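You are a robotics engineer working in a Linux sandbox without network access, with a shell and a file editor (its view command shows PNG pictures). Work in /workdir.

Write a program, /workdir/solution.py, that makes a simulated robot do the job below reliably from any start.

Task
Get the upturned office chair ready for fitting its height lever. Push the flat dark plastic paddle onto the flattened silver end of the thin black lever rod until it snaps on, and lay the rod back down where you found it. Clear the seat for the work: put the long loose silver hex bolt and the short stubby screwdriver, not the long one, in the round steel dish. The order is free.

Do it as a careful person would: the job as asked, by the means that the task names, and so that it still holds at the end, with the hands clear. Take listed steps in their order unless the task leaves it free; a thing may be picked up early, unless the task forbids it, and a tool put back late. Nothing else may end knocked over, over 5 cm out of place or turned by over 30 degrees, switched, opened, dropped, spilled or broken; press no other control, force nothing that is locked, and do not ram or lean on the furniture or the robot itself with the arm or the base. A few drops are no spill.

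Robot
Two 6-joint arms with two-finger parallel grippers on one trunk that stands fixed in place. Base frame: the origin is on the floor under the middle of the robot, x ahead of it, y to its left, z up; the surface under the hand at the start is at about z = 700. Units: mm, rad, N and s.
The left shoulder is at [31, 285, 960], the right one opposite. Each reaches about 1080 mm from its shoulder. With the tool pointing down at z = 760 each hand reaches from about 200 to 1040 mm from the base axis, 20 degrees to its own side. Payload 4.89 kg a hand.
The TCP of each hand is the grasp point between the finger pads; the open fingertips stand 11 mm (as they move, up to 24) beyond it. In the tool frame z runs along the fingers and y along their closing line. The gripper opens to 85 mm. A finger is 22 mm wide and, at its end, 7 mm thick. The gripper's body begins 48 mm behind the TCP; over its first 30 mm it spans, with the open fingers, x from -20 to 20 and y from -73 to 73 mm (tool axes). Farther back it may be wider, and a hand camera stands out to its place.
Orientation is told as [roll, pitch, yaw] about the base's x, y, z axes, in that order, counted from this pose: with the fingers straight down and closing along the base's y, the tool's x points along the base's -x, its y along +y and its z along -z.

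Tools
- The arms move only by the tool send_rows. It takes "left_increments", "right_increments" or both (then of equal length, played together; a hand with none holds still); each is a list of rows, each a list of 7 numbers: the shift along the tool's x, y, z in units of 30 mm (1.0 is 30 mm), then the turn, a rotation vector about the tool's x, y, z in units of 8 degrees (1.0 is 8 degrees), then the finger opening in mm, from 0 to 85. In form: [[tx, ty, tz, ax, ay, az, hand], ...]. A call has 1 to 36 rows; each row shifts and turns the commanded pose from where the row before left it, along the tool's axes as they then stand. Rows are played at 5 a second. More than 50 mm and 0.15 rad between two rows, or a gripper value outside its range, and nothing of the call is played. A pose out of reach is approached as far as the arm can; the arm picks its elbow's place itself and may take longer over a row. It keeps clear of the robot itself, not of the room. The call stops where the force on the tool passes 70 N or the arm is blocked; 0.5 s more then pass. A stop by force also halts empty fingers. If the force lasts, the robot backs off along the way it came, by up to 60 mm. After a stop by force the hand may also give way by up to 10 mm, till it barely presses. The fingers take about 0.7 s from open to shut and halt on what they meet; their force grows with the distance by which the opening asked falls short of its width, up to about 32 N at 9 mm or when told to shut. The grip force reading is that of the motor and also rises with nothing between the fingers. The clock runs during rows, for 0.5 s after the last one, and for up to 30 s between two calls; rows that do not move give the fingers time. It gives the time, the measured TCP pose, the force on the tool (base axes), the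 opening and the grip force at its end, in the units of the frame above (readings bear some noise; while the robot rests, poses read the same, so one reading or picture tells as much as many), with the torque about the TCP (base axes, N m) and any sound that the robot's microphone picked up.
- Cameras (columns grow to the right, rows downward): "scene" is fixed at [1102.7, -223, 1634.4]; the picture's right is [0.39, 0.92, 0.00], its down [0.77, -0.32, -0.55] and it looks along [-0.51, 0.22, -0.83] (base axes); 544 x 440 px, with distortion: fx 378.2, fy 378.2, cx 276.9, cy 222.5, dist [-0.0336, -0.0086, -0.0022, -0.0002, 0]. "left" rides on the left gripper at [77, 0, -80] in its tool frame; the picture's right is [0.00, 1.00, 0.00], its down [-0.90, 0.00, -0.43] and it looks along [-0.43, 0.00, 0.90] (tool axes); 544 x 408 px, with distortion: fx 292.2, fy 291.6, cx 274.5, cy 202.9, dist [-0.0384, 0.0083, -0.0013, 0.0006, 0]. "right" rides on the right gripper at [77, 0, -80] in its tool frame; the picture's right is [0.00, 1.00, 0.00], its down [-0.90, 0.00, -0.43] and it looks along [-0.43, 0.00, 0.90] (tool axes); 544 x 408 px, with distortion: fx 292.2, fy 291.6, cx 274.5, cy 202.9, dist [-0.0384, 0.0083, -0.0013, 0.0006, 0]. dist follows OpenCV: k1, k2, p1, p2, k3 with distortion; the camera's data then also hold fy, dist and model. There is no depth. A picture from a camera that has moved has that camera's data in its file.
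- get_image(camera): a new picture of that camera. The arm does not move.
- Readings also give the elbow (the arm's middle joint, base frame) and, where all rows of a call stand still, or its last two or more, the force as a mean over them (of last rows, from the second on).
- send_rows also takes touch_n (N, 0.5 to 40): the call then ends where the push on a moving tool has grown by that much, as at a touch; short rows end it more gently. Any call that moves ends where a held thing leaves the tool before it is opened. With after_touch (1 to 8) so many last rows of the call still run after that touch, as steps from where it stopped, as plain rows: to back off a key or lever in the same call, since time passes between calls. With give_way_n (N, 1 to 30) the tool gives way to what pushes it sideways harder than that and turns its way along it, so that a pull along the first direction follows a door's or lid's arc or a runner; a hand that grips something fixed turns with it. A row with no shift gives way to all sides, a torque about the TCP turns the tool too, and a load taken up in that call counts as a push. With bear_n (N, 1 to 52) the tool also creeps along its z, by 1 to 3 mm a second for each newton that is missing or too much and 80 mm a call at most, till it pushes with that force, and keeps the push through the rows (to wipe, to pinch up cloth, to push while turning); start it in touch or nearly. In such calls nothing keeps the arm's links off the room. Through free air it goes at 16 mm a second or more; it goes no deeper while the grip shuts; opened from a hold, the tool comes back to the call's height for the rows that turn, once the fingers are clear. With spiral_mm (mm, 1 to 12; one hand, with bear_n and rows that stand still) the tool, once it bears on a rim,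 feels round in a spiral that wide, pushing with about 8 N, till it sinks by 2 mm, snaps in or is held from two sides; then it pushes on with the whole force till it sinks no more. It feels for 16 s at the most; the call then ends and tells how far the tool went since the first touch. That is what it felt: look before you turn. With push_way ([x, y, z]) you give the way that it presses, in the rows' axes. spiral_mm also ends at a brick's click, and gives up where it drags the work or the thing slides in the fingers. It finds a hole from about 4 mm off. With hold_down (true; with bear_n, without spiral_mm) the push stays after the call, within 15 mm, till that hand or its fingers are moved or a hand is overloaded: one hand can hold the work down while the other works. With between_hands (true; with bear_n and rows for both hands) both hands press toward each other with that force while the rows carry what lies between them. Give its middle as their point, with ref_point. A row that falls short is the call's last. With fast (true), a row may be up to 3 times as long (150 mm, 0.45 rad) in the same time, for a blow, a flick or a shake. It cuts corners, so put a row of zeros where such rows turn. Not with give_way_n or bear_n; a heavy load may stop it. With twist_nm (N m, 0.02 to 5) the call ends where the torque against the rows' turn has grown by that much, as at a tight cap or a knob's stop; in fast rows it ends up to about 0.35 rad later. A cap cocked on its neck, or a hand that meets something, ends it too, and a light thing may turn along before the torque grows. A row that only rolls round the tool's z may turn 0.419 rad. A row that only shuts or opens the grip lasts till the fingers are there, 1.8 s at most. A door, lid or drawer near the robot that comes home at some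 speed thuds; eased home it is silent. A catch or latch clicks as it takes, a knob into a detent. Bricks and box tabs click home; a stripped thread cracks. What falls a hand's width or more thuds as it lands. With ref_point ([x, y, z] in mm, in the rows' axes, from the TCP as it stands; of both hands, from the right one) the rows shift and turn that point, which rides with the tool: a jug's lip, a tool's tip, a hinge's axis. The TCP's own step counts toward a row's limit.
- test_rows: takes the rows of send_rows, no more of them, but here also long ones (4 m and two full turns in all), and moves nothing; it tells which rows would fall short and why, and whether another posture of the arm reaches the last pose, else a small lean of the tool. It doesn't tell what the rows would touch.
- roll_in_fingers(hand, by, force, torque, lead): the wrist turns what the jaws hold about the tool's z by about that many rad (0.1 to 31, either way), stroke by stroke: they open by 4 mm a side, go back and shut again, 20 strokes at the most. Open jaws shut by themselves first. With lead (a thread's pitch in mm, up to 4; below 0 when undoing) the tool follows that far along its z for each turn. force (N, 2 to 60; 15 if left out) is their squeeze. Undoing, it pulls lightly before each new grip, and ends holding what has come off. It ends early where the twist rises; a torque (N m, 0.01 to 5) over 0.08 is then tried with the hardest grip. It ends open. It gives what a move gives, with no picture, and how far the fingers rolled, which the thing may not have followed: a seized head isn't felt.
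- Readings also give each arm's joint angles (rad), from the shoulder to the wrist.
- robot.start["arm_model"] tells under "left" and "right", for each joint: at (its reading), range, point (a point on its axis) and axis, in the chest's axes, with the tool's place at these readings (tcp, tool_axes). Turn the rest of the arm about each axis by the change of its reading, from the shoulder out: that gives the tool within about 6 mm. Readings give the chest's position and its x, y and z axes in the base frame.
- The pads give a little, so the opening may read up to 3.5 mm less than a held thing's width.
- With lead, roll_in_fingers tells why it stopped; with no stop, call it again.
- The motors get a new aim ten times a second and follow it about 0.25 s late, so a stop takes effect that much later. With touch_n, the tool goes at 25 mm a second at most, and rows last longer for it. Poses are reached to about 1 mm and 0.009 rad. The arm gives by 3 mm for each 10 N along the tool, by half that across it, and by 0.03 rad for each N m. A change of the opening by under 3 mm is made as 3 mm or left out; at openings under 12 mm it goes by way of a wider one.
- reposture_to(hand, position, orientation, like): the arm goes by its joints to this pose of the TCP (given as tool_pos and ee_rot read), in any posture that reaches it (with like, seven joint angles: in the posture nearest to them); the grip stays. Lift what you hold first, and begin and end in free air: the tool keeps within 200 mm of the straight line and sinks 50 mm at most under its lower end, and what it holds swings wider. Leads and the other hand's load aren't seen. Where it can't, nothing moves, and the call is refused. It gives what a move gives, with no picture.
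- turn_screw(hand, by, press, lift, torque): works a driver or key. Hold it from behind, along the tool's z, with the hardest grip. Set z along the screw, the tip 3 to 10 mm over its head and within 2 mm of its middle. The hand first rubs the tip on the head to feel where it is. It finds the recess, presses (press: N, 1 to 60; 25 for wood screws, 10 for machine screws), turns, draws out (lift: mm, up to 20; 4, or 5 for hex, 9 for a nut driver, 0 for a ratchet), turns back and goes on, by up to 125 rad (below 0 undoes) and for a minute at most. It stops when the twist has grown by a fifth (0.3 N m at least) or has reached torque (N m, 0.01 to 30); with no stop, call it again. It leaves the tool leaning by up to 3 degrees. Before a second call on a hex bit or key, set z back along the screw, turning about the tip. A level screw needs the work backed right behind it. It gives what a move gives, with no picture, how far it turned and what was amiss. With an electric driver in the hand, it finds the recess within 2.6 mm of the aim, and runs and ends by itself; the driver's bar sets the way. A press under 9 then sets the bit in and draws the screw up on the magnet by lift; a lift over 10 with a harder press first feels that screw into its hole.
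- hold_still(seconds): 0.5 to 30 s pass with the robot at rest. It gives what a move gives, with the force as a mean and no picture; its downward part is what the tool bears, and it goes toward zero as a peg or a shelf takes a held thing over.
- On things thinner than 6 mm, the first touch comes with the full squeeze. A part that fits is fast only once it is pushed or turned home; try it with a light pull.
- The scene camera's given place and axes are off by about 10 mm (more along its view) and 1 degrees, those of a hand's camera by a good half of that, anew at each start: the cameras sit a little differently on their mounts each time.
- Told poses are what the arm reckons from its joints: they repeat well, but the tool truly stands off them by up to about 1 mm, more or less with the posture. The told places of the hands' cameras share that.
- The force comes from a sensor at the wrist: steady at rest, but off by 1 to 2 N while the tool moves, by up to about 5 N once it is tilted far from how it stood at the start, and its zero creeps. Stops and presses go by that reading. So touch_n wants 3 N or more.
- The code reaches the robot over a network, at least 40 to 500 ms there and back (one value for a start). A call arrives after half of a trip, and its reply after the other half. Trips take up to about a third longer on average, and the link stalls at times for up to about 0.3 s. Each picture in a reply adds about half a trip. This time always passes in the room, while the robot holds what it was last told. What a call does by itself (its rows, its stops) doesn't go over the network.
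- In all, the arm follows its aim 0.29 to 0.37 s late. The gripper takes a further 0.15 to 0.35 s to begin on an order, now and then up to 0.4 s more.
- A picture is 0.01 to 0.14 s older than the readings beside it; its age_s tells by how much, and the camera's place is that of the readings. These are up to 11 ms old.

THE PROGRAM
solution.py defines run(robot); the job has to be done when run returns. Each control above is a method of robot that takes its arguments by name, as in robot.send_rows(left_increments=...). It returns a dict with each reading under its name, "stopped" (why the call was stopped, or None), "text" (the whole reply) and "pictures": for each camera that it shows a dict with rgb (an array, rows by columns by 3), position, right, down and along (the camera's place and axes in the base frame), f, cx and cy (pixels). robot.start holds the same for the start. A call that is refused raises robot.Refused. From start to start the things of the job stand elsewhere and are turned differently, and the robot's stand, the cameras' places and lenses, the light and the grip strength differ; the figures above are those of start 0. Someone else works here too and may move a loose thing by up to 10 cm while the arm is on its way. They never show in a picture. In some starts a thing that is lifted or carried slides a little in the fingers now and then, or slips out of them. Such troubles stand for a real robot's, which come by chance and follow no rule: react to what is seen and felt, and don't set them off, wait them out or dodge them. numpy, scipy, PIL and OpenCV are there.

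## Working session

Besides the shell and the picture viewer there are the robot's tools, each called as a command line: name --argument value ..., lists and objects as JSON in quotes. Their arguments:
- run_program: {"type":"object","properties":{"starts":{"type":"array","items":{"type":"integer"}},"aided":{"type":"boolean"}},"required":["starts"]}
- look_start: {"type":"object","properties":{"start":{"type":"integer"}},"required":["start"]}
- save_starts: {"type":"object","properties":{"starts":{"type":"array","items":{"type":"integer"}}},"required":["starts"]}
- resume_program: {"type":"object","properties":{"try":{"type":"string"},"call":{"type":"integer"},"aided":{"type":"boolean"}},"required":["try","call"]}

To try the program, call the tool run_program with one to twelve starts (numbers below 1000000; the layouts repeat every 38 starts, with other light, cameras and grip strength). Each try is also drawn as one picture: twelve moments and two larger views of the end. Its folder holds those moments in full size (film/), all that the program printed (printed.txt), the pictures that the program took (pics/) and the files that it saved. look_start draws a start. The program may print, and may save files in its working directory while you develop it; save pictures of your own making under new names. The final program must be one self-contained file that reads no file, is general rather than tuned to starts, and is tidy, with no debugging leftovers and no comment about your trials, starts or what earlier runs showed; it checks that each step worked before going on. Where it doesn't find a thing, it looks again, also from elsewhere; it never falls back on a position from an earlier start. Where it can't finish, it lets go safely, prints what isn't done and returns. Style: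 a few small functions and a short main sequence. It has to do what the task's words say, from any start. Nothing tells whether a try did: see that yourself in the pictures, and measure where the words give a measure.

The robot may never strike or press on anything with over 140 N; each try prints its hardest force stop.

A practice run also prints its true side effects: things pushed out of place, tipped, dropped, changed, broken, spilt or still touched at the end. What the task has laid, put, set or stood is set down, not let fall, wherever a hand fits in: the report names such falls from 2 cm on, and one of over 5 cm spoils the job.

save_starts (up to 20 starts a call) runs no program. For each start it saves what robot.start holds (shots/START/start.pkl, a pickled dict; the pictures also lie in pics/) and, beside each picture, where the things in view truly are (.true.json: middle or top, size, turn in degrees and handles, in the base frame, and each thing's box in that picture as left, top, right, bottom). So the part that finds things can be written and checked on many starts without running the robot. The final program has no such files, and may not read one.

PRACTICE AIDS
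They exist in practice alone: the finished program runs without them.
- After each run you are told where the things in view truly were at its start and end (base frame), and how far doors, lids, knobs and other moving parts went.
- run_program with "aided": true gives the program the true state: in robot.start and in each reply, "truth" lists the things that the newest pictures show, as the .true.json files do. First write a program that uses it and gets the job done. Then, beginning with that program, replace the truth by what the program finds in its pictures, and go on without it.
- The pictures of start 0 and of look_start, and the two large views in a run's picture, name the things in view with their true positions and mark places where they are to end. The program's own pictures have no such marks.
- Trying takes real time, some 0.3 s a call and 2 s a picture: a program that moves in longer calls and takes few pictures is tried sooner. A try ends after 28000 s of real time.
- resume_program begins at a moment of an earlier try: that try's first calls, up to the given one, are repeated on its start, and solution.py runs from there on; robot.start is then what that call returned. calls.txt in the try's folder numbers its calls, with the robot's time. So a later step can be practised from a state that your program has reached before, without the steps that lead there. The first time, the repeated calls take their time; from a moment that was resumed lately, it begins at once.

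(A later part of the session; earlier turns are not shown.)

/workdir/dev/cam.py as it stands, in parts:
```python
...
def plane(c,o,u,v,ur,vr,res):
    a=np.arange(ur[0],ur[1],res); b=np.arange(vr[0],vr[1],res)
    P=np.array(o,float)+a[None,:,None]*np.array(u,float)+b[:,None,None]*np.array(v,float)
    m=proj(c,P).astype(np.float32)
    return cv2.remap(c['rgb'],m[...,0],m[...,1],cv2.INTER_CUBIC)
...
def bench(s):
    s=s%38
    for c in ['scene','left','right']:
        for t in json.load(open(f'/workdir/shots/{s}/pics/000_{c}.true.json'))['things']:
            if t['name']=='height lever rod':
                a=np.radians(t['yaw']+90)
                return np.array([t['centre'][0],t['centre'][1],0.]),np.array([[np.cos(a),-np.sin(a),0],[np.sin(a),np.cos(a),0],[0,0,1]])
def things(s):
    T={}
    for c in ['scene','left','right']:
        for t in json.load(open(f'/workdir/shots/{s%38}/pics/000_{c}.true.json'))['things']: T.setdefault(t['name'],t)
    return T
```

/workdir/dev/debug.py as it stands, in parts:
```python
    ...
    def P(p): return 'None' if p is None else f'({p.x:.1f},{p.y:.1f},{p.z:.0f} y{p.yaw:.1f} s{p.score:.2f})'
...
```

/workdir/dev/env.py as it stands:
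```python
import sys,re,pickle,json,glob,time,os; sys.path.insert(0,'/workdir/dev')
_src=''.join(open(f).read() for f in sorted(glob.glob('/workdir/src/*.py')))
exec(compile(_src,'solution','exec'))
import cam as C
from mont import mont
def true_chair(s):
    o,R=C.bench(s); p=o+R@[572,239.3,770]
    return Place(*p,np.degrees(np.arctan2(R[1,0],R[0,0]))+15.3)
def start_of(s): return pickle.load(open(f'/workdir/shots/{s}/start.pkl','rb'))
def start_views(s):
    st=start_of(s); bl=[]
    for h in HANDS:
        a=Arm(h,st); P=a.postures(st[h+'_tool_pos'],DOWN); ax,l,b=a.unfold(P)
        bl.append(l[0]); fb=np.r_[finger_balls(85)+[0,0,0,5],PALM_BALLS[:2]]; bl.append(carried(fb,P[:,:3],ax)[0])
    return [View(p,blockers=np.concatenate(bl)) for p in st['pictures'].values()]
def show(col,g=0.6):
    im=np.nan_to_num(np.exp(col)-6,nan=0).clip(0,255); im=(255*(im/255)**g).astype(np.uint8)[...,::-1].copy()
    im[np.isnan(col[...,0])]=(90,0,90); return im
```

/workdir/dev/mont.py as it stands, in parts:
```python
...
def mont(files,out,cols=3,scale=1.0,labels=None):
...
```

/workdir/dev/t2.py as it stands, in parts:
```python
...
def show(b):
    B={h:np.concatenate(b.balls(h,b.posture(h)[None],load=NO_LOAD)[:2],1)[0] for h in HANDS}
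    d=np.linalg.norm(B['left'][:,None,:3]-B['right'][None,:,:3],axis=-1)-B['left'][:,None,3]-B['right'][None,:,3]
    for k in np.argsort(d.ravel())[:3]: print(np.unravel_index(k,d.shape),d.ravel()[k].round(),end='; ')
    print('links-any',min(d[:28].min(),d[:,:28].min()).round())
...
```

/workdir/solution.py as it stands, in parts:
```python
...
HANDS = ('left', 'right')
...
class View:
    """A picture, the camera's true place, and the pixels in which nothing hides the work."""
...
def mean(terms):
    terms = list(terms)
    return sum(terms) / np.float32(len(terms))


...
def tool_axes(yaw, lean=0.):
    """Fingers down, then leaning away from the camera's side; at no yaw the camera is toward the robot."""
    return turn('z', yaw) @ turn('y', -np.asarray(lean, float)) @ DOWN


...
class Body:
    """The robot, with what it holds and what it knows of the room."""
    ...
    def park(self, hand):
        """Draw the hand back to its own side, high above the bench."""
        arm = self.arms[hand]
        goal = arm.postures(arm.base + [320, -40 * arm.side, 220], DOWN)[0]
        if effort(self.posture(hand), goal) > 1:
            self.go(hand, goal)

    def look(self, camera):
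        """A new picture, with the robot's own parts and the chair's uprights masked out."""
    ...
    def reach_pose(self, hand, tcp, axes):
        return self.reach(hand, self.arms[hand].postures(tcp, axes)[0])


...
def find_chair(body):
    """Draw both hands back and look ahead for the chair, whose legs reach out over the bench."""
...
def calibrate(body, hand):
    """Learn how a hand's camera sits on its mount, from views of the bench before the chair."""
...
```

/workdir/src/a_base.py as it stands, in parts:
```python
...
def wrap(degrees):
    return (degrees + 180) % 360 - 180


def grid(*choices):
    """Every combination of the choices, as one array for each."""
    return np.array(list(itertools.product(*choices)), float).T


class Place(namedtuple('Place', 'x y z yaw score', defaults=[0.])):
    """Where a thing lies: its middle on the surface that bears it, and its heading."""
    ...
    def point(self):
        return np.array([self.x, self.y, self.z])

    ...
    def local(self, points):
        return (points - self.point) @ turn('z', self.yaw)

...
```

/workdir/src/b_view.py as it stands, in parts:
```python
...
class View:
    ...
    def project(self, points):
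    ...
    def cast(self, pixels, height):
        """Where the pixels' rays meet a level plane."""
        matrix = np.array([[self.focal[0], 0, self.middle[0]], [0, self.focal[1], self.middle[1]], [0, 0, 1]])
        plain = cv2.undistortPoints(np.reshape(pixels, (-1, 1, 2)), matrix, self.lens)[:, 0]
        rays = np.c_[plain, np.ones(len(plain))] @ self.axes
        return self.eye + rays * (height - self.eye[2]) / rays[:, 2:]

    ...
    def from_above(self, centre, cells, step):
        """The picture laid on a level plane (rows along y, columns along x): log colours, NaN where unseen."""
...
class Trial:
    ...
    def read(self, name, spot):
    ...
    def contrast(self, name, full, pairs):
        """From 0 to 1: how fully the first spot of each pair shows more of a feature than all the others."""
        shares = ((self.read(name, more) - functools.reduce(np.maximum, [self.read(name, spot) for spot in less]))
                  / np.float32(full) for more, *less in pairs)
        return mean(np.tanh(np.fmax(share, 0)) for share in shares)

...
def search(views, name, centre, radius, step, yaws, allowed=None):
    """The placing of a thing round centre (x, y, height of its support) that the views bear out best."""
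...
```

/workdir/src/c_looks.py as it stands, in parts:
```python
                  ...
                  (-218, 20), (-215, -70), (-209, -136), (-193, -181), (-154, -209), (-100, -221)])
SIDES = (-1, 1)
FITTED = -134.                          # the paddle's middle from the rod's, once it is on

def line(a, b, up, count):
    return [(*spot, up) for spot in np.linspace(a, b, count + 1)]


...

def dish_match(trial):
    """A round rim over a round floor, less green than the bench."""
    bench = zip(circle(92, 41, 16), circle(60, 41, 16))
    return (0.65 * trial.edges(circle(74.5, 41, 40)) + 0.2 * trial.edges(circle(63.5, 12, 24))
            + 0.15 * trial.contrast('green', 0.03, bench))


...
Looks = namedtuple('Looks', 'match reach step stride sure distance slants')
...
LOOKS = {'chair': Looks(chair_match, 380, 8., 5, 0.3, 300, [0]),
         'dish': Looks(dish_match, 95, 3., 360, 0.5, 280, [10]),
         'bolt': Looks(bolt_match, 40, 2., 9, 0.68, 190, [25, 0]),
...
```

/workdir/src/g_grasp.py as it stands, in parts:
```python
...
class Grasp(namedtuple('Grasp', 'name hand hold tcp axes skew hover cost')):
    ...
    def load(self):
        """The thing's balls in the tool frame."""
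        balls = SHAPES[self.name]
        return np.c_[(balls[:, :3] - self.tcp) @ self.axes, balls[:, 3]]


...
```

View /workdir/v/m.png

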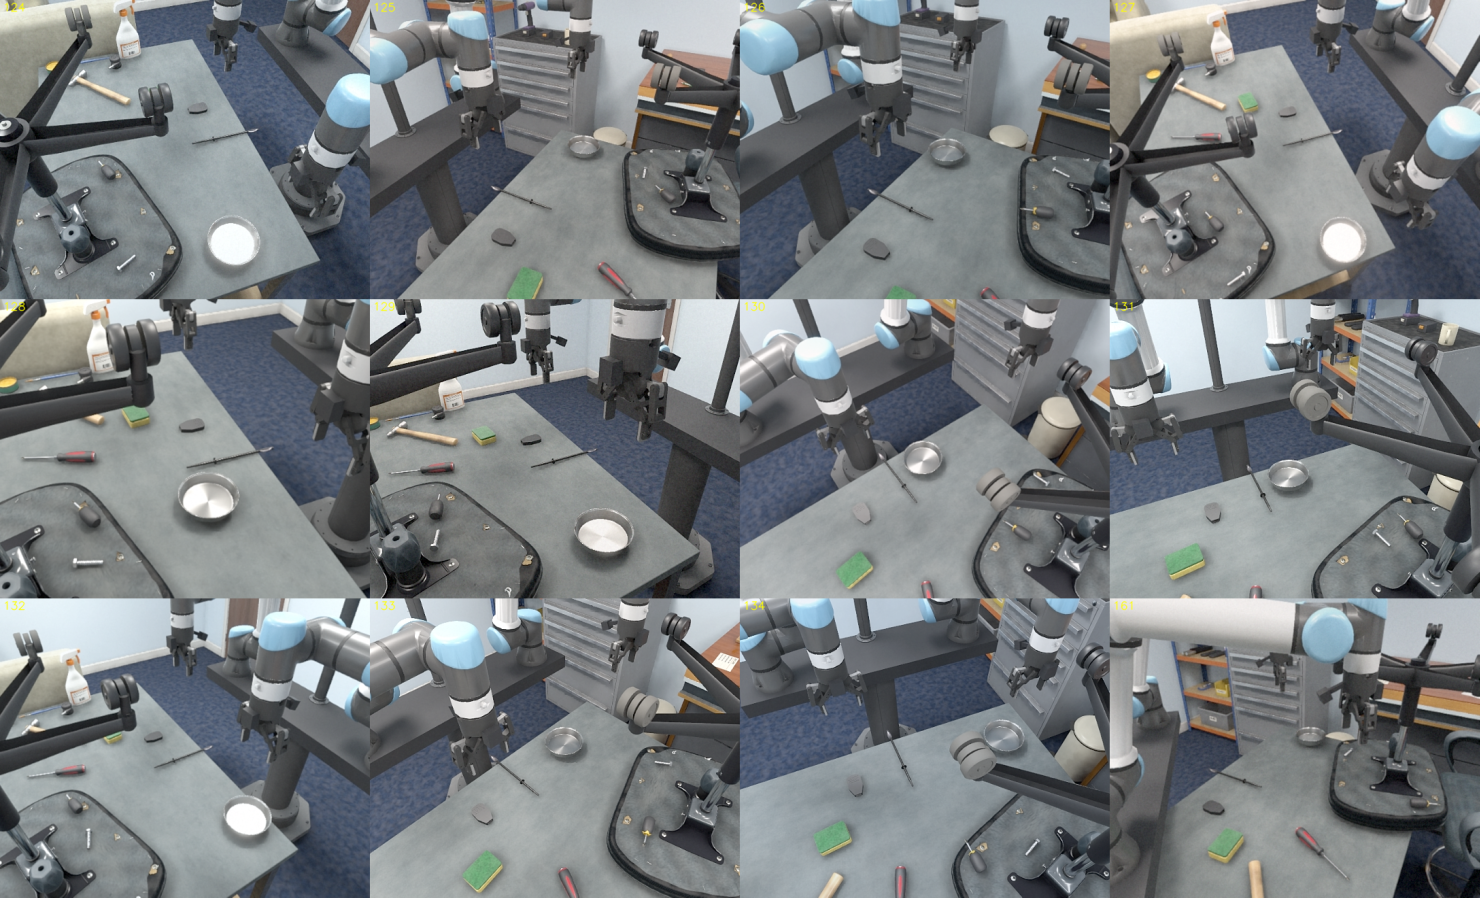

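View /workdir/v/m2.png

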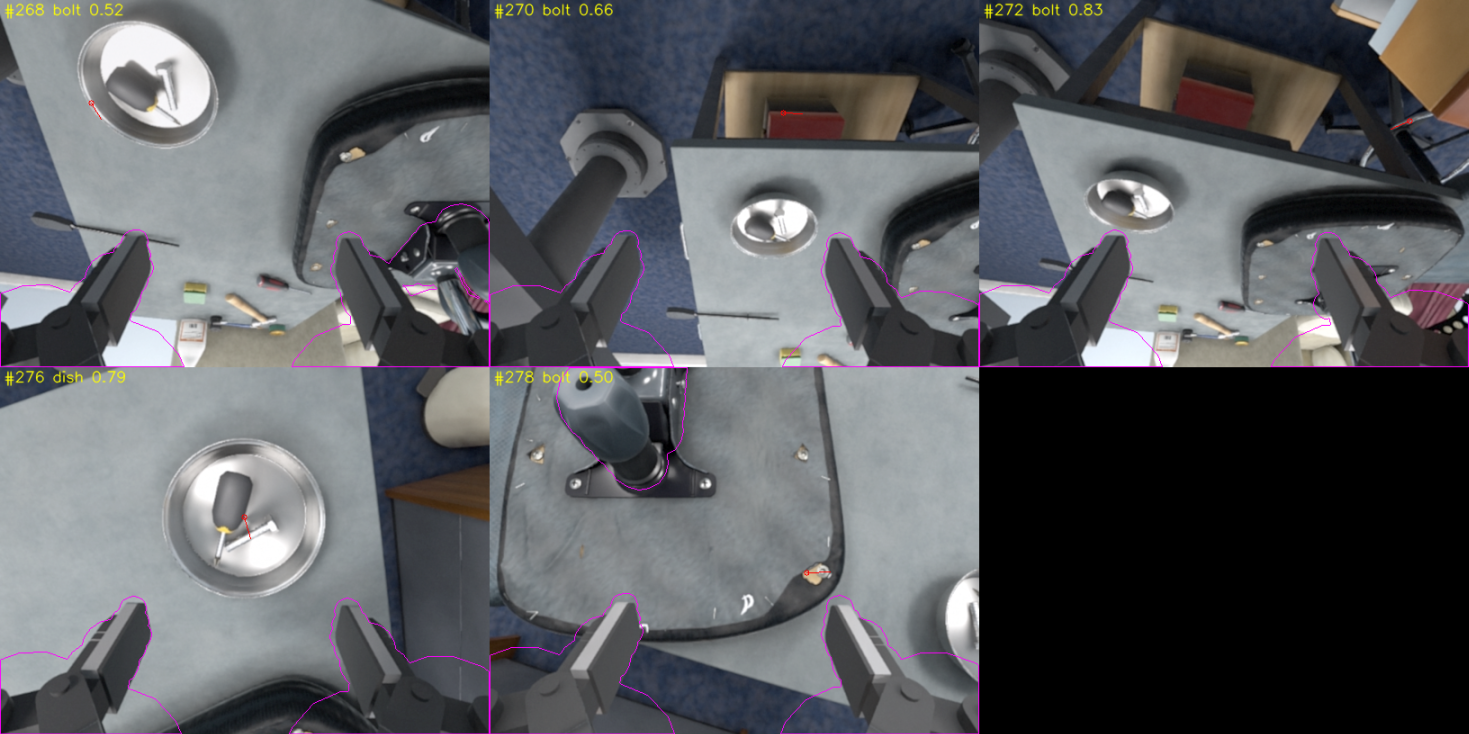

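```bash
cd /workdir; cat dev/cam.py | head -60; ls shots | wc -l; ls shots | sort -n | tr '\n' ' '; cat dev/mont.py
```

```text
import json,cv2,numpy as np
def load(path):
    path=path[:-4] if path.endswith('.png') else path
    d=json.load(open(path+'.json'))
    for k in ('position','right','down','along','dist'): d[k]=np.array(d[k],float)
    d['rgb']=cv2.imread(path+'.png')[...,::-1].copy()
    return d
def K(c): return np.array([[c['f'],0,c['cx']],[0,c['fy'],c['cy']],[0,0,1.]])
def Rc(c): return np.array([c['right'],c['down'],c['along']])
def proj(c,P):
    P=np.asarray(P,float); q=(P-c['position'])@Rc(c).T
    x=q[...,0]/q[...,2]; y=q[...,1]/q[...,2]; k1,k2,p1,p2,k3=c['dist']; r2=x*x+y*y; g=1+k1*r2+k2*r2*r2
    return np.stack([c['f']*(x*g+2*p1*x*y+p2*(r2+2*x*x))+c['cx'],c['fy']*(y*g+p1*(r2+2*y*y)+2*p2*x*y)+c['cy']],-1)
def ray(c,uv):
    uv=np.asarray(uv,float); n=cv2.undistortPoints(uv.reshape(-1,1,2),K(c),c['dist']).reshape(-1,2)
    d=np.c_[n,np.ones(len(n))]@Rc(c); return d.reshape(uv.shape[:-1]+(3,))
def onz(c,uv,z):
    d=ray(c,uv); return c['position']+d*((z-c['position'][2])/d[...,2])[...,None]
def plane(c,o,u,v,ur,vr,res):
    a=np.arange(ur[0],ur[1],res); b=np.arange(vr[0],vr[1],res)
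    P=np.array(o,float)+a[None,:,None]*np.array(u,float)+b[:,None,None]*np.array(v,float)
    m=proj(c,P).astype(np.float32)
    return cv2.remap(c['rgb'],m[...,0],m[...,1],cv2.INTER_CUBIC)
def grid(im,ur,vr,res,step=10):
    im=np.ascontiguousarray(im)
    for a in np.arange(np.ceil(ur[0]/step)*step,ur[1],step):
        x=int(round((a-ur[0])/res)); im[::4,min(x,im.shape[1]-1)]=(255,255,0); cv2.putText(im,str(int(a)),(x+1,10),0,0.35,(255,255,0))
    for b in np.arange(np.ceil(vr[0]/step)*step,vr[1],step):
        y=int(round((b-vr[0])/res)); im[min(y,im.shape[0]-1),::4]=(255,255,0); cv2.putText(im,str(int(b)),(0,y-1),0,0.35,(255,255,0))
    return im
def gam(im,g=0.6): return (255*(im/255.)**g).astype(np.uint8)
def bench(s):
    s=s%38
    for c in ['scene','left','right']:
        for t in json.load(open(f'/workdir/shots/{s}/pics/000_{c}.true.json'))['things']:
            if t['name']=='height lever rod':
                a=np.radians(t['yaw']+90)
                return np.array([t['centre'][0],t['centre'][1],0.]),np.array([[np.cos(a),-np.sin(a),0],[np.sin(a),np.cos(a),0],[0,0,1]])
def things(s):
    T={}
    for c in ['scene','left','right']:
        for t in json.load(open(f'/workdir/shots/{s%38}/pics/000_{c}.true.json'))['things']: T.setdefault(t['name'],t)
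    return T
38
0 1 2 3 4 5 6 7 8 9 10 11 12 13 14 15 16 17 18 19 20 21 22 23 24 25 26 27 28 29 30 31 32 33 34 35 36 37 import sys,cv2,numpy as np
def mont(files,out,cols=3,scale=1.0,labels=None):
    ims=[cv2.imread(f) if isinstance(f,str) else f for f in files]
    h=max(i.shape[0] for i in ims); w=max(i.shape[1] for i in ims)
    rows=(len(ims)+cols-1)//cols
    M=np.zeros((rows*h,cols*w,3),np.uint8)
    for k,i in enumerate(ims):
        i=i.copy()
        if labels: cv2.putText(i,str(labels[k]),(4,16),0,0.55,(0,255,255),1,cv2.LINE_AA)
        M[k//cols*h:k//cols*h+i.shape[0],k%cols*w:k%cols*w+i.shape[1]]=i
    if scale!=1: M=cv2.resize(M,None,fx=scale,fy=scale,interpolation=cv2.INTER_AREA if scale<1 else cv2.INTER_CUBIC)
    cv2.imwrite(out,M)
if __name__=='__main__':
    mont(sys.argv[4:],sys.argv[1],int(sys.argv[2]),float(sys.argv[3]),[f.split('/')[-1][:-4] for f in sys.argv[4:]])
```

```bash
cd /workdir; cat > dev/t38.py <<'E'
exec(open('/workdir/dev/data.py').read())
import PIL.Image as I
# scene views in the bench frame on several planes
rows=[];labs=[]
for z in (700,850):
  for s in (125,126,161,133):
    c=C.load(f'runs/027_start{s}/pics/000_scene'); o,R=C.bench(s)
    im=C.plane(c,o+[0,0,z],R[:,0],R[:,1],(-500,900),(200,1400),4)
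    im=C.grid(C.gam(im,0.7),(-500,900),(200,1400),4,200)
    rows.append(im[...,::-1].copy()); labs.append(f'{s} z{z}')
mont(rows,'v/m.png',4,1.1,labs)
E
python3 dev/t38.py
```

```text
(no output)
```

View /workdir/v/m.png

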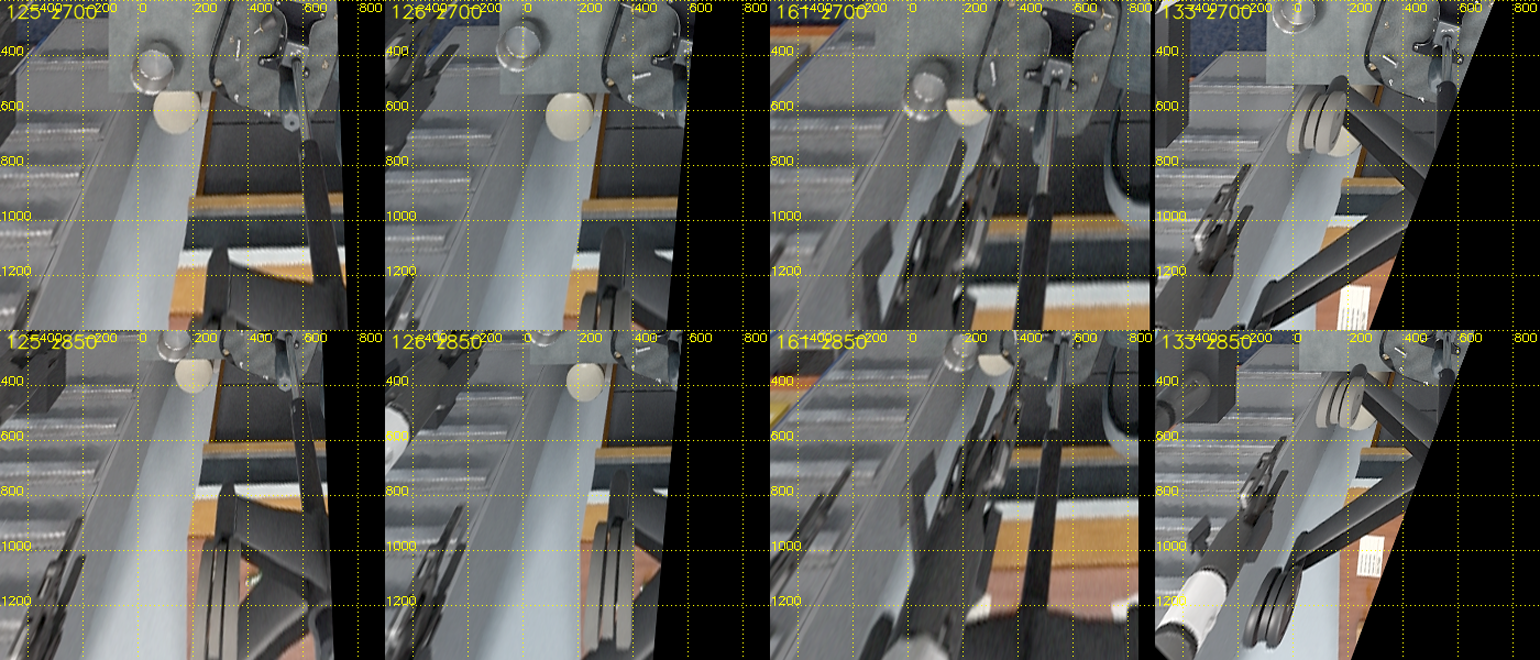

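```bash
cd /workdir; cp solution.py dev/last_good_dbg.py; cat > dev/e6.py <<'E'


def run(robot):
    import pickle
    body = Body(robot)
    find_chair(body)
    for hand in HANDS: calibrate(body, hand)
    out = []
    body.park('right')
    for tcp, yaw, lean in (((450, 350, 1250), 50, 20), ((550, 350, 1250), 70, 20), ((650, 350, 1280), 80, 20), ((450, 450, 1350), 50, 0), ((550, 500, 1350), 60, 0), ((650, 500, 1350), 70, -5), ((500, 300, 1100), 60, 40), ((600, 300, 1050), 70, 50)):
        try:
            if body.reach_pose('left', np.array(tcp, float), tool_axes(yaw, lean)):
                v = body.look('left'); out.append((v.picture, v.eye, v.axes, v.blockers))
        except Trouble as t: print(t)
    body.park('left')
    for tcp, yaw, lean in (((450, -350, 1250), -50, 10), ((600, -350, 1250), -70, 10), ((750, -350, 1250), -80, 10), ((600, -500, 1300), -70, 0)):
        try:
            if body.reach_pose('right', np.array(tcp, float), tool_axes(yaw, lean)):
                v = body.look('right'); out.append((v.picture, v.eye, v.axes, v.blockers))
        except Trouble as t: print(t)
    pickle.dump(out, open('ex.pkl', 'wb')); print(len(out))
E
cat src/*.py dev/e6.py > solution.py
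```

```text
(no output)
```

run_program --starts '[134]' --aided true

```text
start 134: the program ran to its end; ended at 85 s after 48 calls; force stops 0; side effects: none; picture: runs/028_start134/film.png
truly, at the start (base frame, mm): height lever rod middle [536.0, -74.0, 708.0], turned -90.0 degrees; hex bolt middle [1013.0, 142.0, 779.0], turned -71.0 degrees; steel parts dish middle [618.0, 309.0, 721.0], turned -44.0 degrees; stubby screwdriver middle [968.0, -17.0, 786.0], turned -178.0 degrees; castor middle [843.0, 240.0, 1229.0], turned -90.0 degrees; lever paddle middle [591.0, -250.0, 707.0], turned -90.0 degrees; third castor wheel middle [843.0, 237.0, 1245.0], turned to -0.0 degrees (shut 0.0, open 360.0); sponge middle [745.0, -360.0, 716.0]; near left plate screw middle [1007.0, 246.0, 767.0], turned -75.0 degrees; tilt tension knob middle [1085.0, 247.0, 864.0], turned to 720.0 degrees (shut 0.0, open 2160.0); tool drawer middle [617.0, 114.0, 591.0], slid to 0.0 (shut 0.0, open 330.0)
truly, at the end (base frame, mm): height lever rod middle [536.0, -74.0, 708.0], turned -90.0 degrees; hex bolt middle [1013.0, 142.0, 779.0], turned -71.0 degrees; steel parts dish middle [618.0, 309.0, 721.0], turned -44.0 degrees; stubby screwdriver middle [968.0, -17.0, 786.0], turned -178.0 degrees
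truly, parts that move: third castor wheel turns from 0 (shut) to 360 (open) degrees: -0 at the start, -0 to -0 on the way, -0 at the end; tilt tension knob turns from 0 (shut) to 2160 (open) degrees: 720 at the start, 720 to 720 on the way, 720 at the end; tool drawer slides from 0 (shut) to 330 (open) mm: 0 at the start, 0 to 0 on the way, 0 at the end; worn castor wheel turns from 0 (shut) to 360 (open) degrees: -0 at the start, -0 to -0 on the way, -0 at the end
12
```

```bash
cd /workdir; cp dev/last_good_dbg.py solution.py; cat > dev/t39.py <<'E'
exec(open('/workdir/dev/data.py').read())
V=[]
for pic,eye,axes,bl in pickle.load(open('runs/028_start134/ex.pkl','rb')):
    v=View(pic,np.zeros(6),bl); v.eye,v.axes=eye,axes; V.append(v)
if __name__=='__main__':
    mont([C.gam(v.picture['rgb'],0.7)[...,::-1].copy() for v in V],'v/m.png',4,0.7,list(range(len(V))))
E
python3 dev/t39.py
```

```text
(no output)
```

View /workdir/v/m.png

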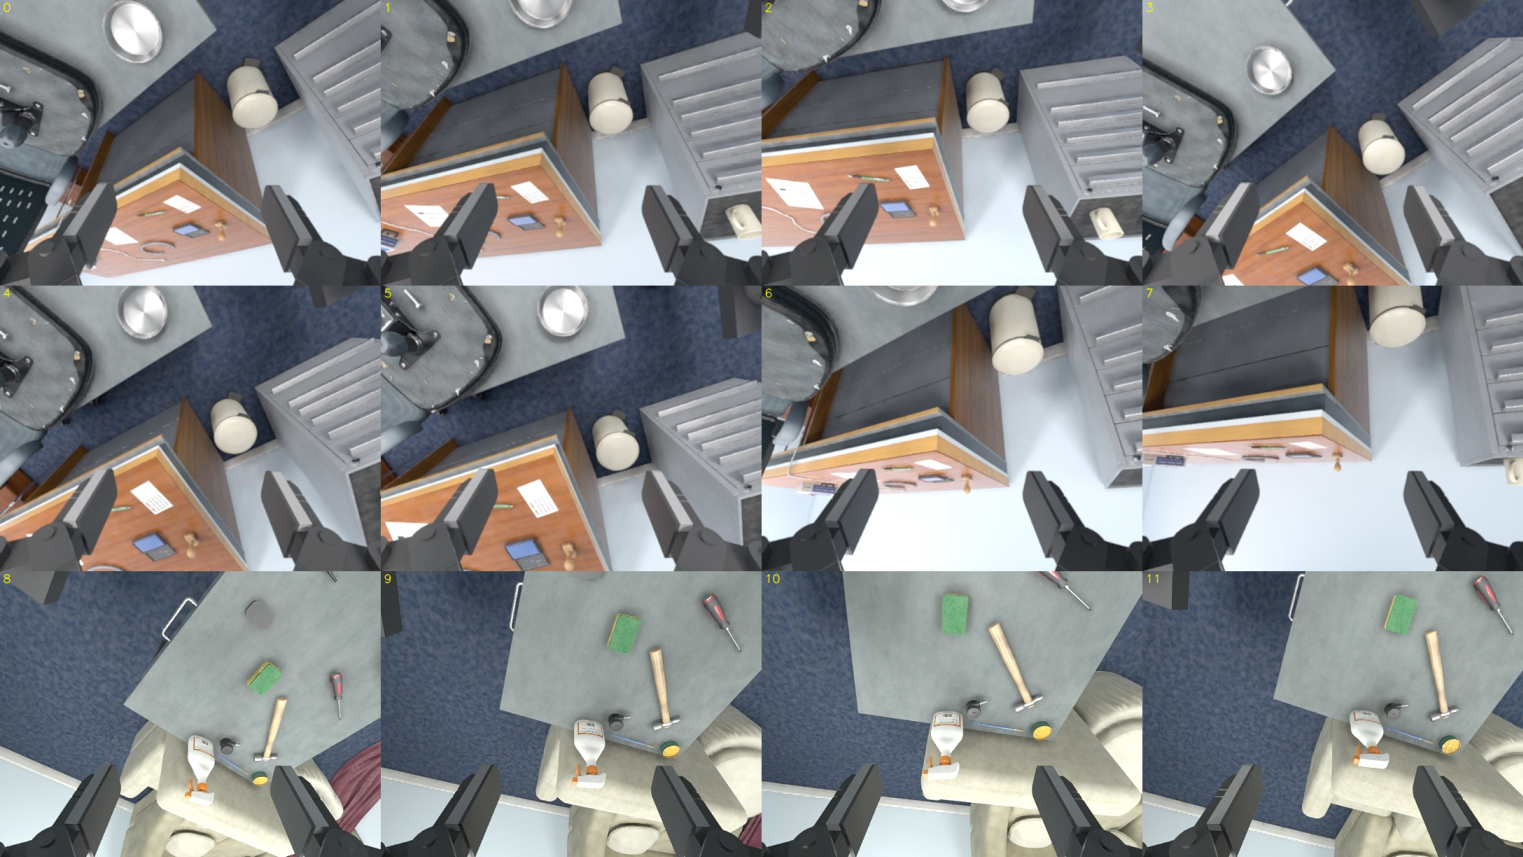

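```bash
cd /workdir; cat > dev/t40.py <<'E'
__name__='x'; exec(open('/workdir/dev/t39.py').read())
o,R=C.bench(134)
def tri(obs):
    f=lambda p: np.concatenate([V[i].project(p[None])[0]-uv for i,uv in obs])
    r=least_squares(f,V[obs[0][0]].cast(np.array(obs[0][1],float),800)[0]); return (r.x-o)@R, np.abs(r.fun).max()
print('counter',tri([(1,(230,217)),(2,(247,198.6)),(6,(250,206)),(0,(258.6,240))]))
print('counter lower',tri([(1,(232,189)),(2,(247,169)),(6,(256,175)),(0,(257,213))]))
print('cabinet',tri([(1,(474,291)),(2,(443,297))]))
print('sofa',tri([(8,(227,277)),(9,(239,291)),(10,(236,277))]))
print('bench left corner',(V[0].cast(np.array([309,41.]),700)-o)@R,'right',(V[9].cast(np.array([170,197.]),700)-o)@R)
print('hit', (np.array([919.9,576.6,844])-o)@R)
E
python3 dev/t40.py
```

```text
counter (array([245.25, 764.29, 859.47]), np.float64(3.2675618207213972))
counter lower (array([238.88, 749.31, 784.11]), np.float64(3.3295138152178936))
cabinet (array([-372.14, 1493.  ,  797.47]), np.float64(0.05401835307890224))
sofa (array([ 185.14, -880.4 ,  734.54]), np.float64(9.770977635072597))
bench left corner [[-87.15 522.4  700.  ]] right [[ -83.43 -676.37  700.  ]]
hit [383.9 650.6 844. ]
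```

```bash
cd /workdir; cat > dev/t41.py <<'E'
exec(open('/workdir/dev/data.py').read())
O=[];
for s in range(38):
    o,R=C.bench(s); a=np.degrees(np.arctan2(R[1,0],R[0,0]))
    T=C.things(s); d=(np.array(T['steel parts dish']['centre'])-o)@R if 'steel parts dish' in T else np.full(3,np.nan)
    O.append([o[0],o[1],a,*((np.array([60,420,0])-o)@R)[:2],*((np.array([60,-420,0])-o)@R)[:2],*d[:2]])
O=np.array(O); print(np.nanmin(O,0)); print(np.nanmax(O,0))
# far edge of the bench
__name__='x'; exec(open('/workdir/dev/t39.py').read())
o,R=C.bench(134)
ims=[]
for i in (3,5,9,10):
    im=show(V[i].from_above(o+R@[290,-77,700],190,4.),0.7); im=C.grid(im,(290-760,290+764),(-77-760,-77+764),4,100); ims.append(im)
mont(ims,'v/m.png',4,1)
E
python3 dev/t41.py
```

```text
[ 336.   -174.    -45.   -590.43   13.44 -526.   -580.53  -24.04  110.  ]
[ 586.     -7.      0.   -276.    594.     53.74 -246.    161.    451.  ]
```

View /workdir/v/m.png

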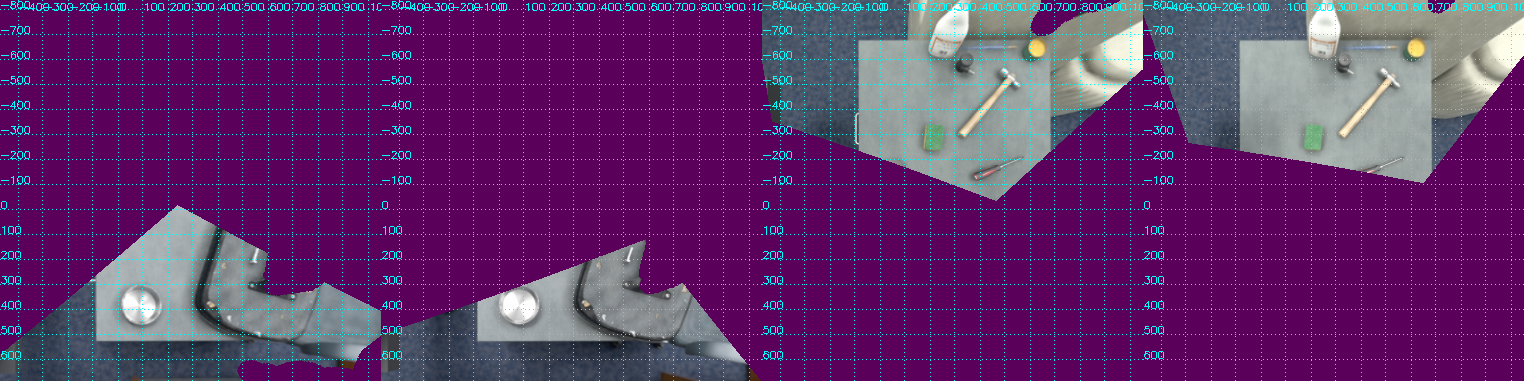

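```bash
cd /workdir; python3 - <<'E'
import re
p='src/c_looks.py'; s=open(p).read()
s=s.replace('''SIDES = (-1, 1)
''','''BENCH_TOP = np.array([380., 600.])      # half its depth and half its length
SIDES = (-1, 1)
''')
s=s.replace('''def dish_match(trial):''','''def bench_match(trial):
    """An oblong top over a darker floor."""
    def outline(grow):
        corners = (BENCH_TOP + grow) * [(-1, -1), (-1, 1), (1, 1), (1, -1), (-1, -1)]
        return [spot for a, b in itertools.pairwise(corners) for spot in line(a, b, 0, 16)[1:-1]]

    return trial.contrast('light', 0.6, zip(outline(-16), outline(16)))


def dish_match(trial):''')
s=s.replace("""         'dish': Looks(""","""         'bench': Looks(bench_match, 740, 10., 2, 0.1, 500, [25]),
         'dish': Looks(""")
open(p,'w').write(s)
E
cat > dev/t42.py <<'E'
exec(open('/workdir/dev/data.py').read())
def true_bench(s):
    o,R=C.bench(s); return Place(*(o+R@[296,-77,700]),np.degrees(np.arctan2(R[1,0],R[0,0])))
if __name__=='__main__':
  for s in range(38):
    V=start_views(s); t=true_bench(s); ch=true_chair(s); t0=time.time(); out=[]
    for vs in (V,[v for v in V if v.picture['rgb'].shape[0]==408]):
        p=search(vs,'bench',[ch.x,ch.y,700],550,10.,np.arange(-90,90,2))
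        out.append(f'{t.local(p.point)[:2].round()} {wrap(p.yaw-t.yaw):5.1f} {p.score:.2f}')
    print(s,round(t.yaw),out,round(time.time()-t0,1))
E
python3 dev/t42.py
```

```text
0 0 ['[ 1. 12.]   0.6 0.21', '[-1. 13.]   0.9 0.14'] 1.3
1 0 ['[-3. -2.]   1.0 0.16', '[ 2. -4.]   1.2 0.16'] 1.1
2 0 ['[-23.   9.]   0.0 0.22', '[735. 373.] -66.9 0.11'] 1.1
3 0 ['[-17. -11.]   0.0 0.20', '[-4. -4.]  -0.4 0.19'] 1.2
4 0 ['[-4. -2.]  -1.6 0.13', '[23. -8.]  -0.4 0.11'] 1.2
5 0 ['[-8. -4.]   0.1 0.14', '[708. 295.] -74.7 0.12'] 1.2
6 0 ['[-7. -1.]   0.3 0.21', '[703. 340.] -71.4 0.13'] 1.2
7 0 ['[-7.  8.]  -0.3 0.16', '[-3.  6.]   0.3 0.12'] 1.2
8 0 ['[-4. -6.]   0.5 0.23', '[-3. -8.]   0.6 0.19'] 1.2
9 -45 ['[  9. -14.]   1.1 0.20', '[216. 506.]  89.8 0.14'] 1.2
10 0 ['[5. 2.]   0.3 0.18', '[13. -2.]   0.0 0.20'] 1.2
11 0 ['[206.  17.] -90.0 0.22', '[210. 228.] -89.9 0.21'] 1.3
12 0 ['[-6.  2.]  -0.2 0.23', '[-3. -4.]   0.4 0.17'] 1.1
13 0 ['[232. 235.] -90.0 0.28', '[224. 216.]  88.0 0.23'] 1.2
14 0 ['[217. 228.] -89.9 0.21', '[215. 222.] -89.9 0.19'] 1.2
15 0 ['[14.  3.]   0.0 0.23', '[15. -3.]   0.0 0.20'] 1.3
16 0 ['[  4. -15.]   0.0 0.24', '[17. -6.]   0.5 0.20'] 1.2
17 0 ['[-3. -0.]  -0.1 0.20', '[  2. -12.]  -0.1 0.16'] 1.2
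18 0 ['[  1. -10.]   0.0 0.24', '[222. 110.] -89.9 0.17'] 1.1
19 0 ['[-16.   6.]  -0.0 0.14', '[2. 5.]  -0.3 0.11'] 1.1
20 0 ['[ -6. -12.]   0.0 0.27', '[-2. -4.]  -0.0 0.19'] 1.2
21 0 ['[226. 349.] -90.0 0.11', '[226. 345.] -90.0 0.12'] 1.1
22 0 ['[16. -5.]   0.1 0.19', '[  7. 120.]  -0.2 0.20'] 1.1
23 0 ['[15. -9.]   0.0 0.20', '[ 3. -4.]   0.4 0.18'] 1.2
24 0 ['[-1.  9.]  -0.4 0.19', '[2. 7.]  -0.2 0.18'] 1.1
25 0 ['[-10.  16.]   2.0 0.19', '[-12.   2.]   1.8 0.13'] 1.1
26 -45 ['[12.  8.]   1.7 0.21', '[199. 499.]  93.2 0.14'] 1.1
27 0 ['[-15.  -7.]   0.8 0.15', '[24. -7.]   0.2 0.15'] 1.1
28 0 ['[16.  1.]   0.0 0.23', '[16. -3.]   0.0 0.22'] 1.1
29 0 ['[212. 206.] -89.8 0.21', '[221. 237.] -89.3 0.19'] 1.1
30 0 ['[-5. -2.]  -0.5 0.24', '[221. 236.] -90.0 0.21'] 1.1
31 0 ['[  0. -10.]  -0.1 0.16', '[ 7. -8.]  -0.1 0.15'] 1.1
32 0 ['[-1.  4.]   0.6 0.18', '[-5.  4.]   1.5 0.16'] 1.0
33 0 ['[-5.  6.]   0.3 0.21', '[9. 1.]   0.6 0.23'] 1.1
34 0 ['[182. 225.] -89.9 0.14', '[24.  2.]  -1.3 0.13'] 1.0
35 0 ['[196. -56.] -90.0 0.17', '[  1. -11.]   0.3 0.18'] 1.1
36 0 ['[217. 227.] -89.5 0.19', '[214. 223.] -89.5 0.17'] 1.2
37 0 ['[  1. -17.]   0.0 0.28', '[ 5. -5.]   0.3 0.23'] 1.2
```

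```bash
cd /workdir; cat > dev/t43.py <<'E'
__name__='x'; exec(open('/workdir/dev/t42.py').read())
def run_views(d,upto):
    out=[]
    for f in sorted(glob.glob(d+'/pics/*.png')):
        n=int(f.split('/')[-1][:3])
        if n<=upto: out.append((n,f.split('_')[-1][:-4],View(C.load(f))))
    return out
for d in sorted(glob.glob('runs/02[167]_start*')):
    s=int(d.split('start')[-1]); V=run_views(d,25); t=true_bench(s); ch=true_chair(s); t0=time.time(); out=[]
    for vs in ([v for n,c,v in V if n<=6],[v for n,c,v in V if n>0],[v for n,c,v in V]):
        p=search(vs,'bench',[ch.x,ch.y,700],550,10.,np.arange(-90,90,2))
        al=lambda P:np.linalg.norm(P[...,:2]-t.point[:2],axis=-1)>100
        q=search(vs,'bench',[ch.x,ch.y,700],550,10.,np.arange(-90,90,2),al)
        out.append(f'{t.local(p.point)[:2].round()} {wrap(p.yaw-t.yaw):3.0f} {p.score:.2f}/{q.score:.2f}')
    print(s,round(t.yaw),len(V),*out,sep=' | ')
E
python3 dev/t43.py
```

```text
100 | 0 | 12 | [ 4. -3.]   0 0.19/0.17 | [733. 425.] -72 0.15/0.15 | [5. 1.]   1 0.14/0.13
101 | 0 | 12 | [8. 8.]   0 0.25/0.19 | [737. 408.] -68 0.14/0.14 | [9. 4.]   0 0.16/0.13
102 | -45 | 12 | [210. 206.]  89 0.23/0.23 | [669. 520.] 106 0.13/0.13 | [667. 513.] 106 0.14/0.14
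103 | 0 | 11 | [ 3. -3.]   1 0.27/0.22 | [731. 408.] -68 0.15/0.15 | [2. 1.]   1 0.19/0.16
104 | 0 | 12 | [-16.   1.]   0 0.21/0.17 | [ 9. -6.]   0 0.15/0.13 | [-4. -7.]  -0 0.15/0.14
105 | 0 | 12 | [6. 3.]   0 0.29/0.23 | [7. 5.]   1 0.15/0.14 | [3. 3.]  -0 0.18/0.17
106 | 0 | 11 | [4. 1.]   1 0.23/0.21 | [704. 407.] -72 0.16/0.16 | [ 2. -2.]   0 0.16/0.15
107 | 0 | 12 | [515.  33.]   3 0.19/0.19 | [233. 237.] -88 0.14/0.14 | [ 7. -1.]   0 0.14/0.13
108 | 0 | 12 | [12.  4.]   0 0.24/0.19 | [10.  0.]   1 0.15/0.14 | [7. 1.]   0 0.16/0.14
109 | 0 | 12 | [11. -2.]   1 0.22/0.17 | [744. 409.] -68 0.14/0.14 | [5. 3.]   1 0.15/0.13
110 | 0 | 12 | [-2.  4.]   0 0.23/0.18 | [225. 220.] -89 0.15/0.15 | [ 2. -1.]   0 0.16/0.15
111 | 0 | 12 | [488.  17.]   0 0.23/0.23 | [220. 224.] -88 0.13/0.13 | [213. 224.] -89 0.15/0.15
112 | 0 | 11 | [-23.   0.]   1 0.21/0.19 | [222. 217.] -89 0.15/0.15 | [-19.  -7.]   0 0.15/0.14
113 | 0 | 12 | [9. 4.]   0 0.24/0.21 | [8. 1.]   0 0.15/0.14 | [9. 2.]   0 0.16/0.16
114 | 0 | 12 | [725. 412.] -72 0.18/0.18 | [227. 224.] -89 0.16/0.16 | [10.  2.]   1 0.16/0.15
115 | 0 | 12 | [ 6. -0.]   0 0.23/0.21 | [ 8. -2.]   0 0.16/0.15 | [ 6. -0.]   0 0.16/0.16
116 | 0 | 11 | [738. 385.] -65 0.18/0.18 | [720. 407.] -71 0.15/0.15 | [ 0. -2.]   1 0.14/0.13
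117 | 0 | 12 | [  8. -15.]   0 0.30/0.23 | [228. 222.] -89 0.14/0.14 | [  8. -12.]   0 0.19/0.17
118 | 0 | 11 | [12.  9.]   0 0.28/0.19 | [8. 8.]   1 0.15/0.14 | [11.  6.]   0 0.18/0.14
119 | 0 | 11 | [-15.   4.]   0 0.22/0.20 | [734. 375.] -67 0.15/0.15 | [-11.   1.]   0 0.16/0.14
120 | 0 | 11 | [659. 569.] -77 0.18/0.18 | [ 5. -4.]   0 0.14/0.13 | [12. -4.]   1 0.13/0.13
121 | 0 | 12 | [ 1. 14.]   0 0.23/0.19 | [3. 5.]   1 0.13/0.13 | [1. 3.]   1 0.16/0.15
122 | 0 | 12 | [11.  3.]   0 0.23/0.21 | [220. 225.] -89 0.14/0.14 | [223. 225.] -90 0.16/0.16
123 | -45 | 11 | [736. 385.] 112 0.19/0.19 | [691. 510.] 109 0.12/0.12 | [699. 481.] 109 0.12/0.12
124 | 0 | 12 | [-9.  7.]  -0 0.26/0.20 | [730. 403.] -69 0.14/0.14 | [-5.  3.]  -0 0.16/0.15
125 | 0 | 11 | [-3.  5.]   0 0.21/0.18 | [9. 0.]   1 0.14/0.14 | [-0.  1.]   0 0.15/0.15
126 | 0 | 11 | [ -1. -11.]   0 0.22/0.18 | [716. 386.] -71 0.15/0.15 | [  0. -13.]   0 0.16/0.15
127 | 0 | 12 | [-0.  8.]   0 0.25/0.21 | [222. 230.] -88 0.14/0.14 | [222. 230.] -89 0.16/0.16
128 | 0 | 12 | [-1. -9.]   0 0.23/0.18 | [ 7. -7.]   1 0.15/0.13 | [-0. -7.]   0 0.16/0.14
129 | 0 | 12 | [3. 4.]   1 0.19/0.17 | [217. 227.] -89 0.13/0.13 | [-2.  1.]   1 0.14/0.13
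130 | 0 | 11 | [21. 12.]   0 0.23/0.19 | [736. 418.] -70 0.15/0.15 | [13. 15.]   0 0.15/0.14
131 | 0 | 12 | [12. -1.]   0 0.26/0.20 | [  7. -11.]   0 0.15/0.14 | [ 9. -9.]   0 0.16/0.15
132 | 0 | 11 | [10.  5.]   0 0.26/0.24 | [ 7. -1.]   1 0.16/0.16 | [229. 212.] -90 0.18/0.18
133 | 0 | 12 | [-0. -9.]   0 0.20/0.18 | [222. 215.] -90 0.15/0.15 | [  1. -11.]   0 0.15/0.14
134 | 0 | 12 | [-8. 15.]   0 0.24/0.18 | [222. 228.] -89 0.14/0.14 | [-3.  7.]   0 0.15/0.14
161 | -45 | 12 | [475. 740.]  -0 0.18/0.18 | [688. 528.] 108 0.11/0.11 | [685. 537.] 108 0.11/0.11
```

```bash
cd /workdir; grep -n -i 'bench_' src/*.py; cmp solution.py dev/last_good_dbg.py && echo same; cat > dev/t44.py <<'E'
exec(open('/workdir/dev/data.py').read())
def run_views(d,lo,hi):
    out=[]
    for f in sorted(glob.glob(d+'/pics/*.png')):
        n=int(f.split('/')[-1][:3])
        if lo<=n<=hi: out.append((n,f.split('_')[-1][:-4],View(C.load(f))))
    return out
def tints(col): return np.stack([col[...,1]-(col[...,0]+0.5*col[...,2])/1.5,(col[...,0]+col[...,1])/2-col[...,2],col.mean(-1)],-1)
if __name__=='__main__':
  ims=[];labs=[]
  for d in ['runs/021_start102','runs/026_start120','runs/027_start134','runs/026_start114']:
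    s=int(d.split('start')[-1]); o,R=C.bench(s); V=run_views(d,7,25)
    for hand in HANDS:
        v=[v for n,c,v in V if c==hand][0]
        col=v.from_above(np.array([600.,0,700]),100,8.); t=tints(col)
        mid=v.cast(v.middle,700)[0]; ref=np.nanmedian(tints(v.from_above(mid,12,8.)),(0,1))
        e=np.abs(t-ref)/[0.02,0.06,0.5]
        ims+= [show(col,0.7),np.nan_to_num(255*(1-0.5*e).clip(0,1)).astype(np.uint8),cv2.cvtColor(((e<1).all(-1)*255).astype(np.uint8),cv2.COLOR_GRAY2BGR)]; labs+=[f'{s} {hand}','','']
        print(s,hand,ref)
  mont(ims,'v/m.png',6,1.2,labs)
E
python3 dev/t44.py
```

```text
src/b_view.py:164:def bench_grain(view, centre, cells):
src/b_view.py:195:        grains = [bench_grain(view, centre, cells) for view in views]
src/c_looks.py:9:BENCH_TOP = np.array([380., 600.])      # half its depth and half its length
src/c_looks.py:38:def bench_match(trial):
src/c_looks.py:41:        corners = (BENCH_TOP + grow) * [(-1, -1), (-1, 1), (1, 1), (1, -1), (-1, -1)]
src/c_looks.py:122:         'bench': Looks(bench_match, 740, 10., 2, 0.1, 500, [25]),
same
102 left [ 0.04 -0.02  4.71]
102 right [ 0.05 -0.04  4.95]
120 left [ 0.03 -0.07  4.94]
120 right [ 0.05 -0.03  4.82]
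134 left [ 0.03 -0.05  5.02]
134 right [ 0.06 -0.02  4.93]
114 left [ 0.03 -0.03  4.72]Traceback (most recent call last):
  File "/workdir/dev/t44.py", line 14, in <module>
    v=[v for n,c,v in V if c==hand][0]
      ~~~~~~~~~~~~~~~~~~~~~~~~~~~~~^^^
IndexError: list index out of range
```

View /workdir/v/m.png

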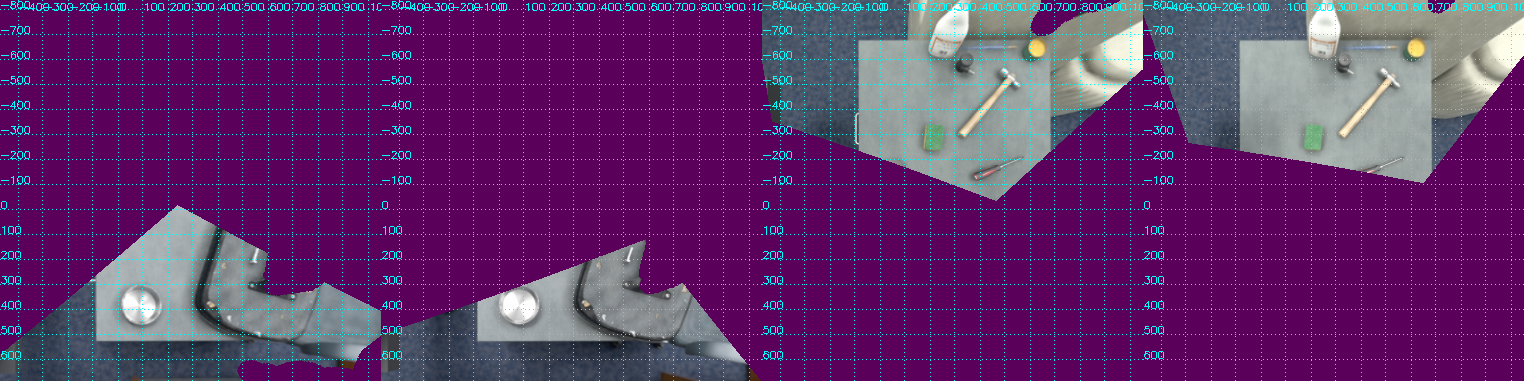

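```bash
cd /workdir; sed -i 's/V=run_views(d,7,25)/V=run_views(d,7,32)/' dev/t44.py; ls runs/026_start114/pics/*.png | head -20 | xargs -n1 basename | tr '\n' ' '; python3 dev/t44.py
```

```text
000_left.png 000_right.png 000_scene.png 004_left.png 005_right.png 009_left.png 011_left.png 014_left.png 016_left.png 019_left.png 021_left.png 024_left.png 026_left.png 030_right.png 033_right.png 035_right.png 038_right.png 041_right.png 046_left.png 048_left.png 102 left [ 0.04 -0.02  4.71]
102 right [ 0.05 -0.04  4.95]
120 left [ 0.03 -0.07  4.94]
120 right [ 0.05 -0.03  4.82]
134 left [ 0.03 -0.05  5.02]
134 right [ 0.06 -0.02  4.93]
114 left [ 0.03 -0.03  4.72]
114 right [ 0.03 -0.03  4.74]
```

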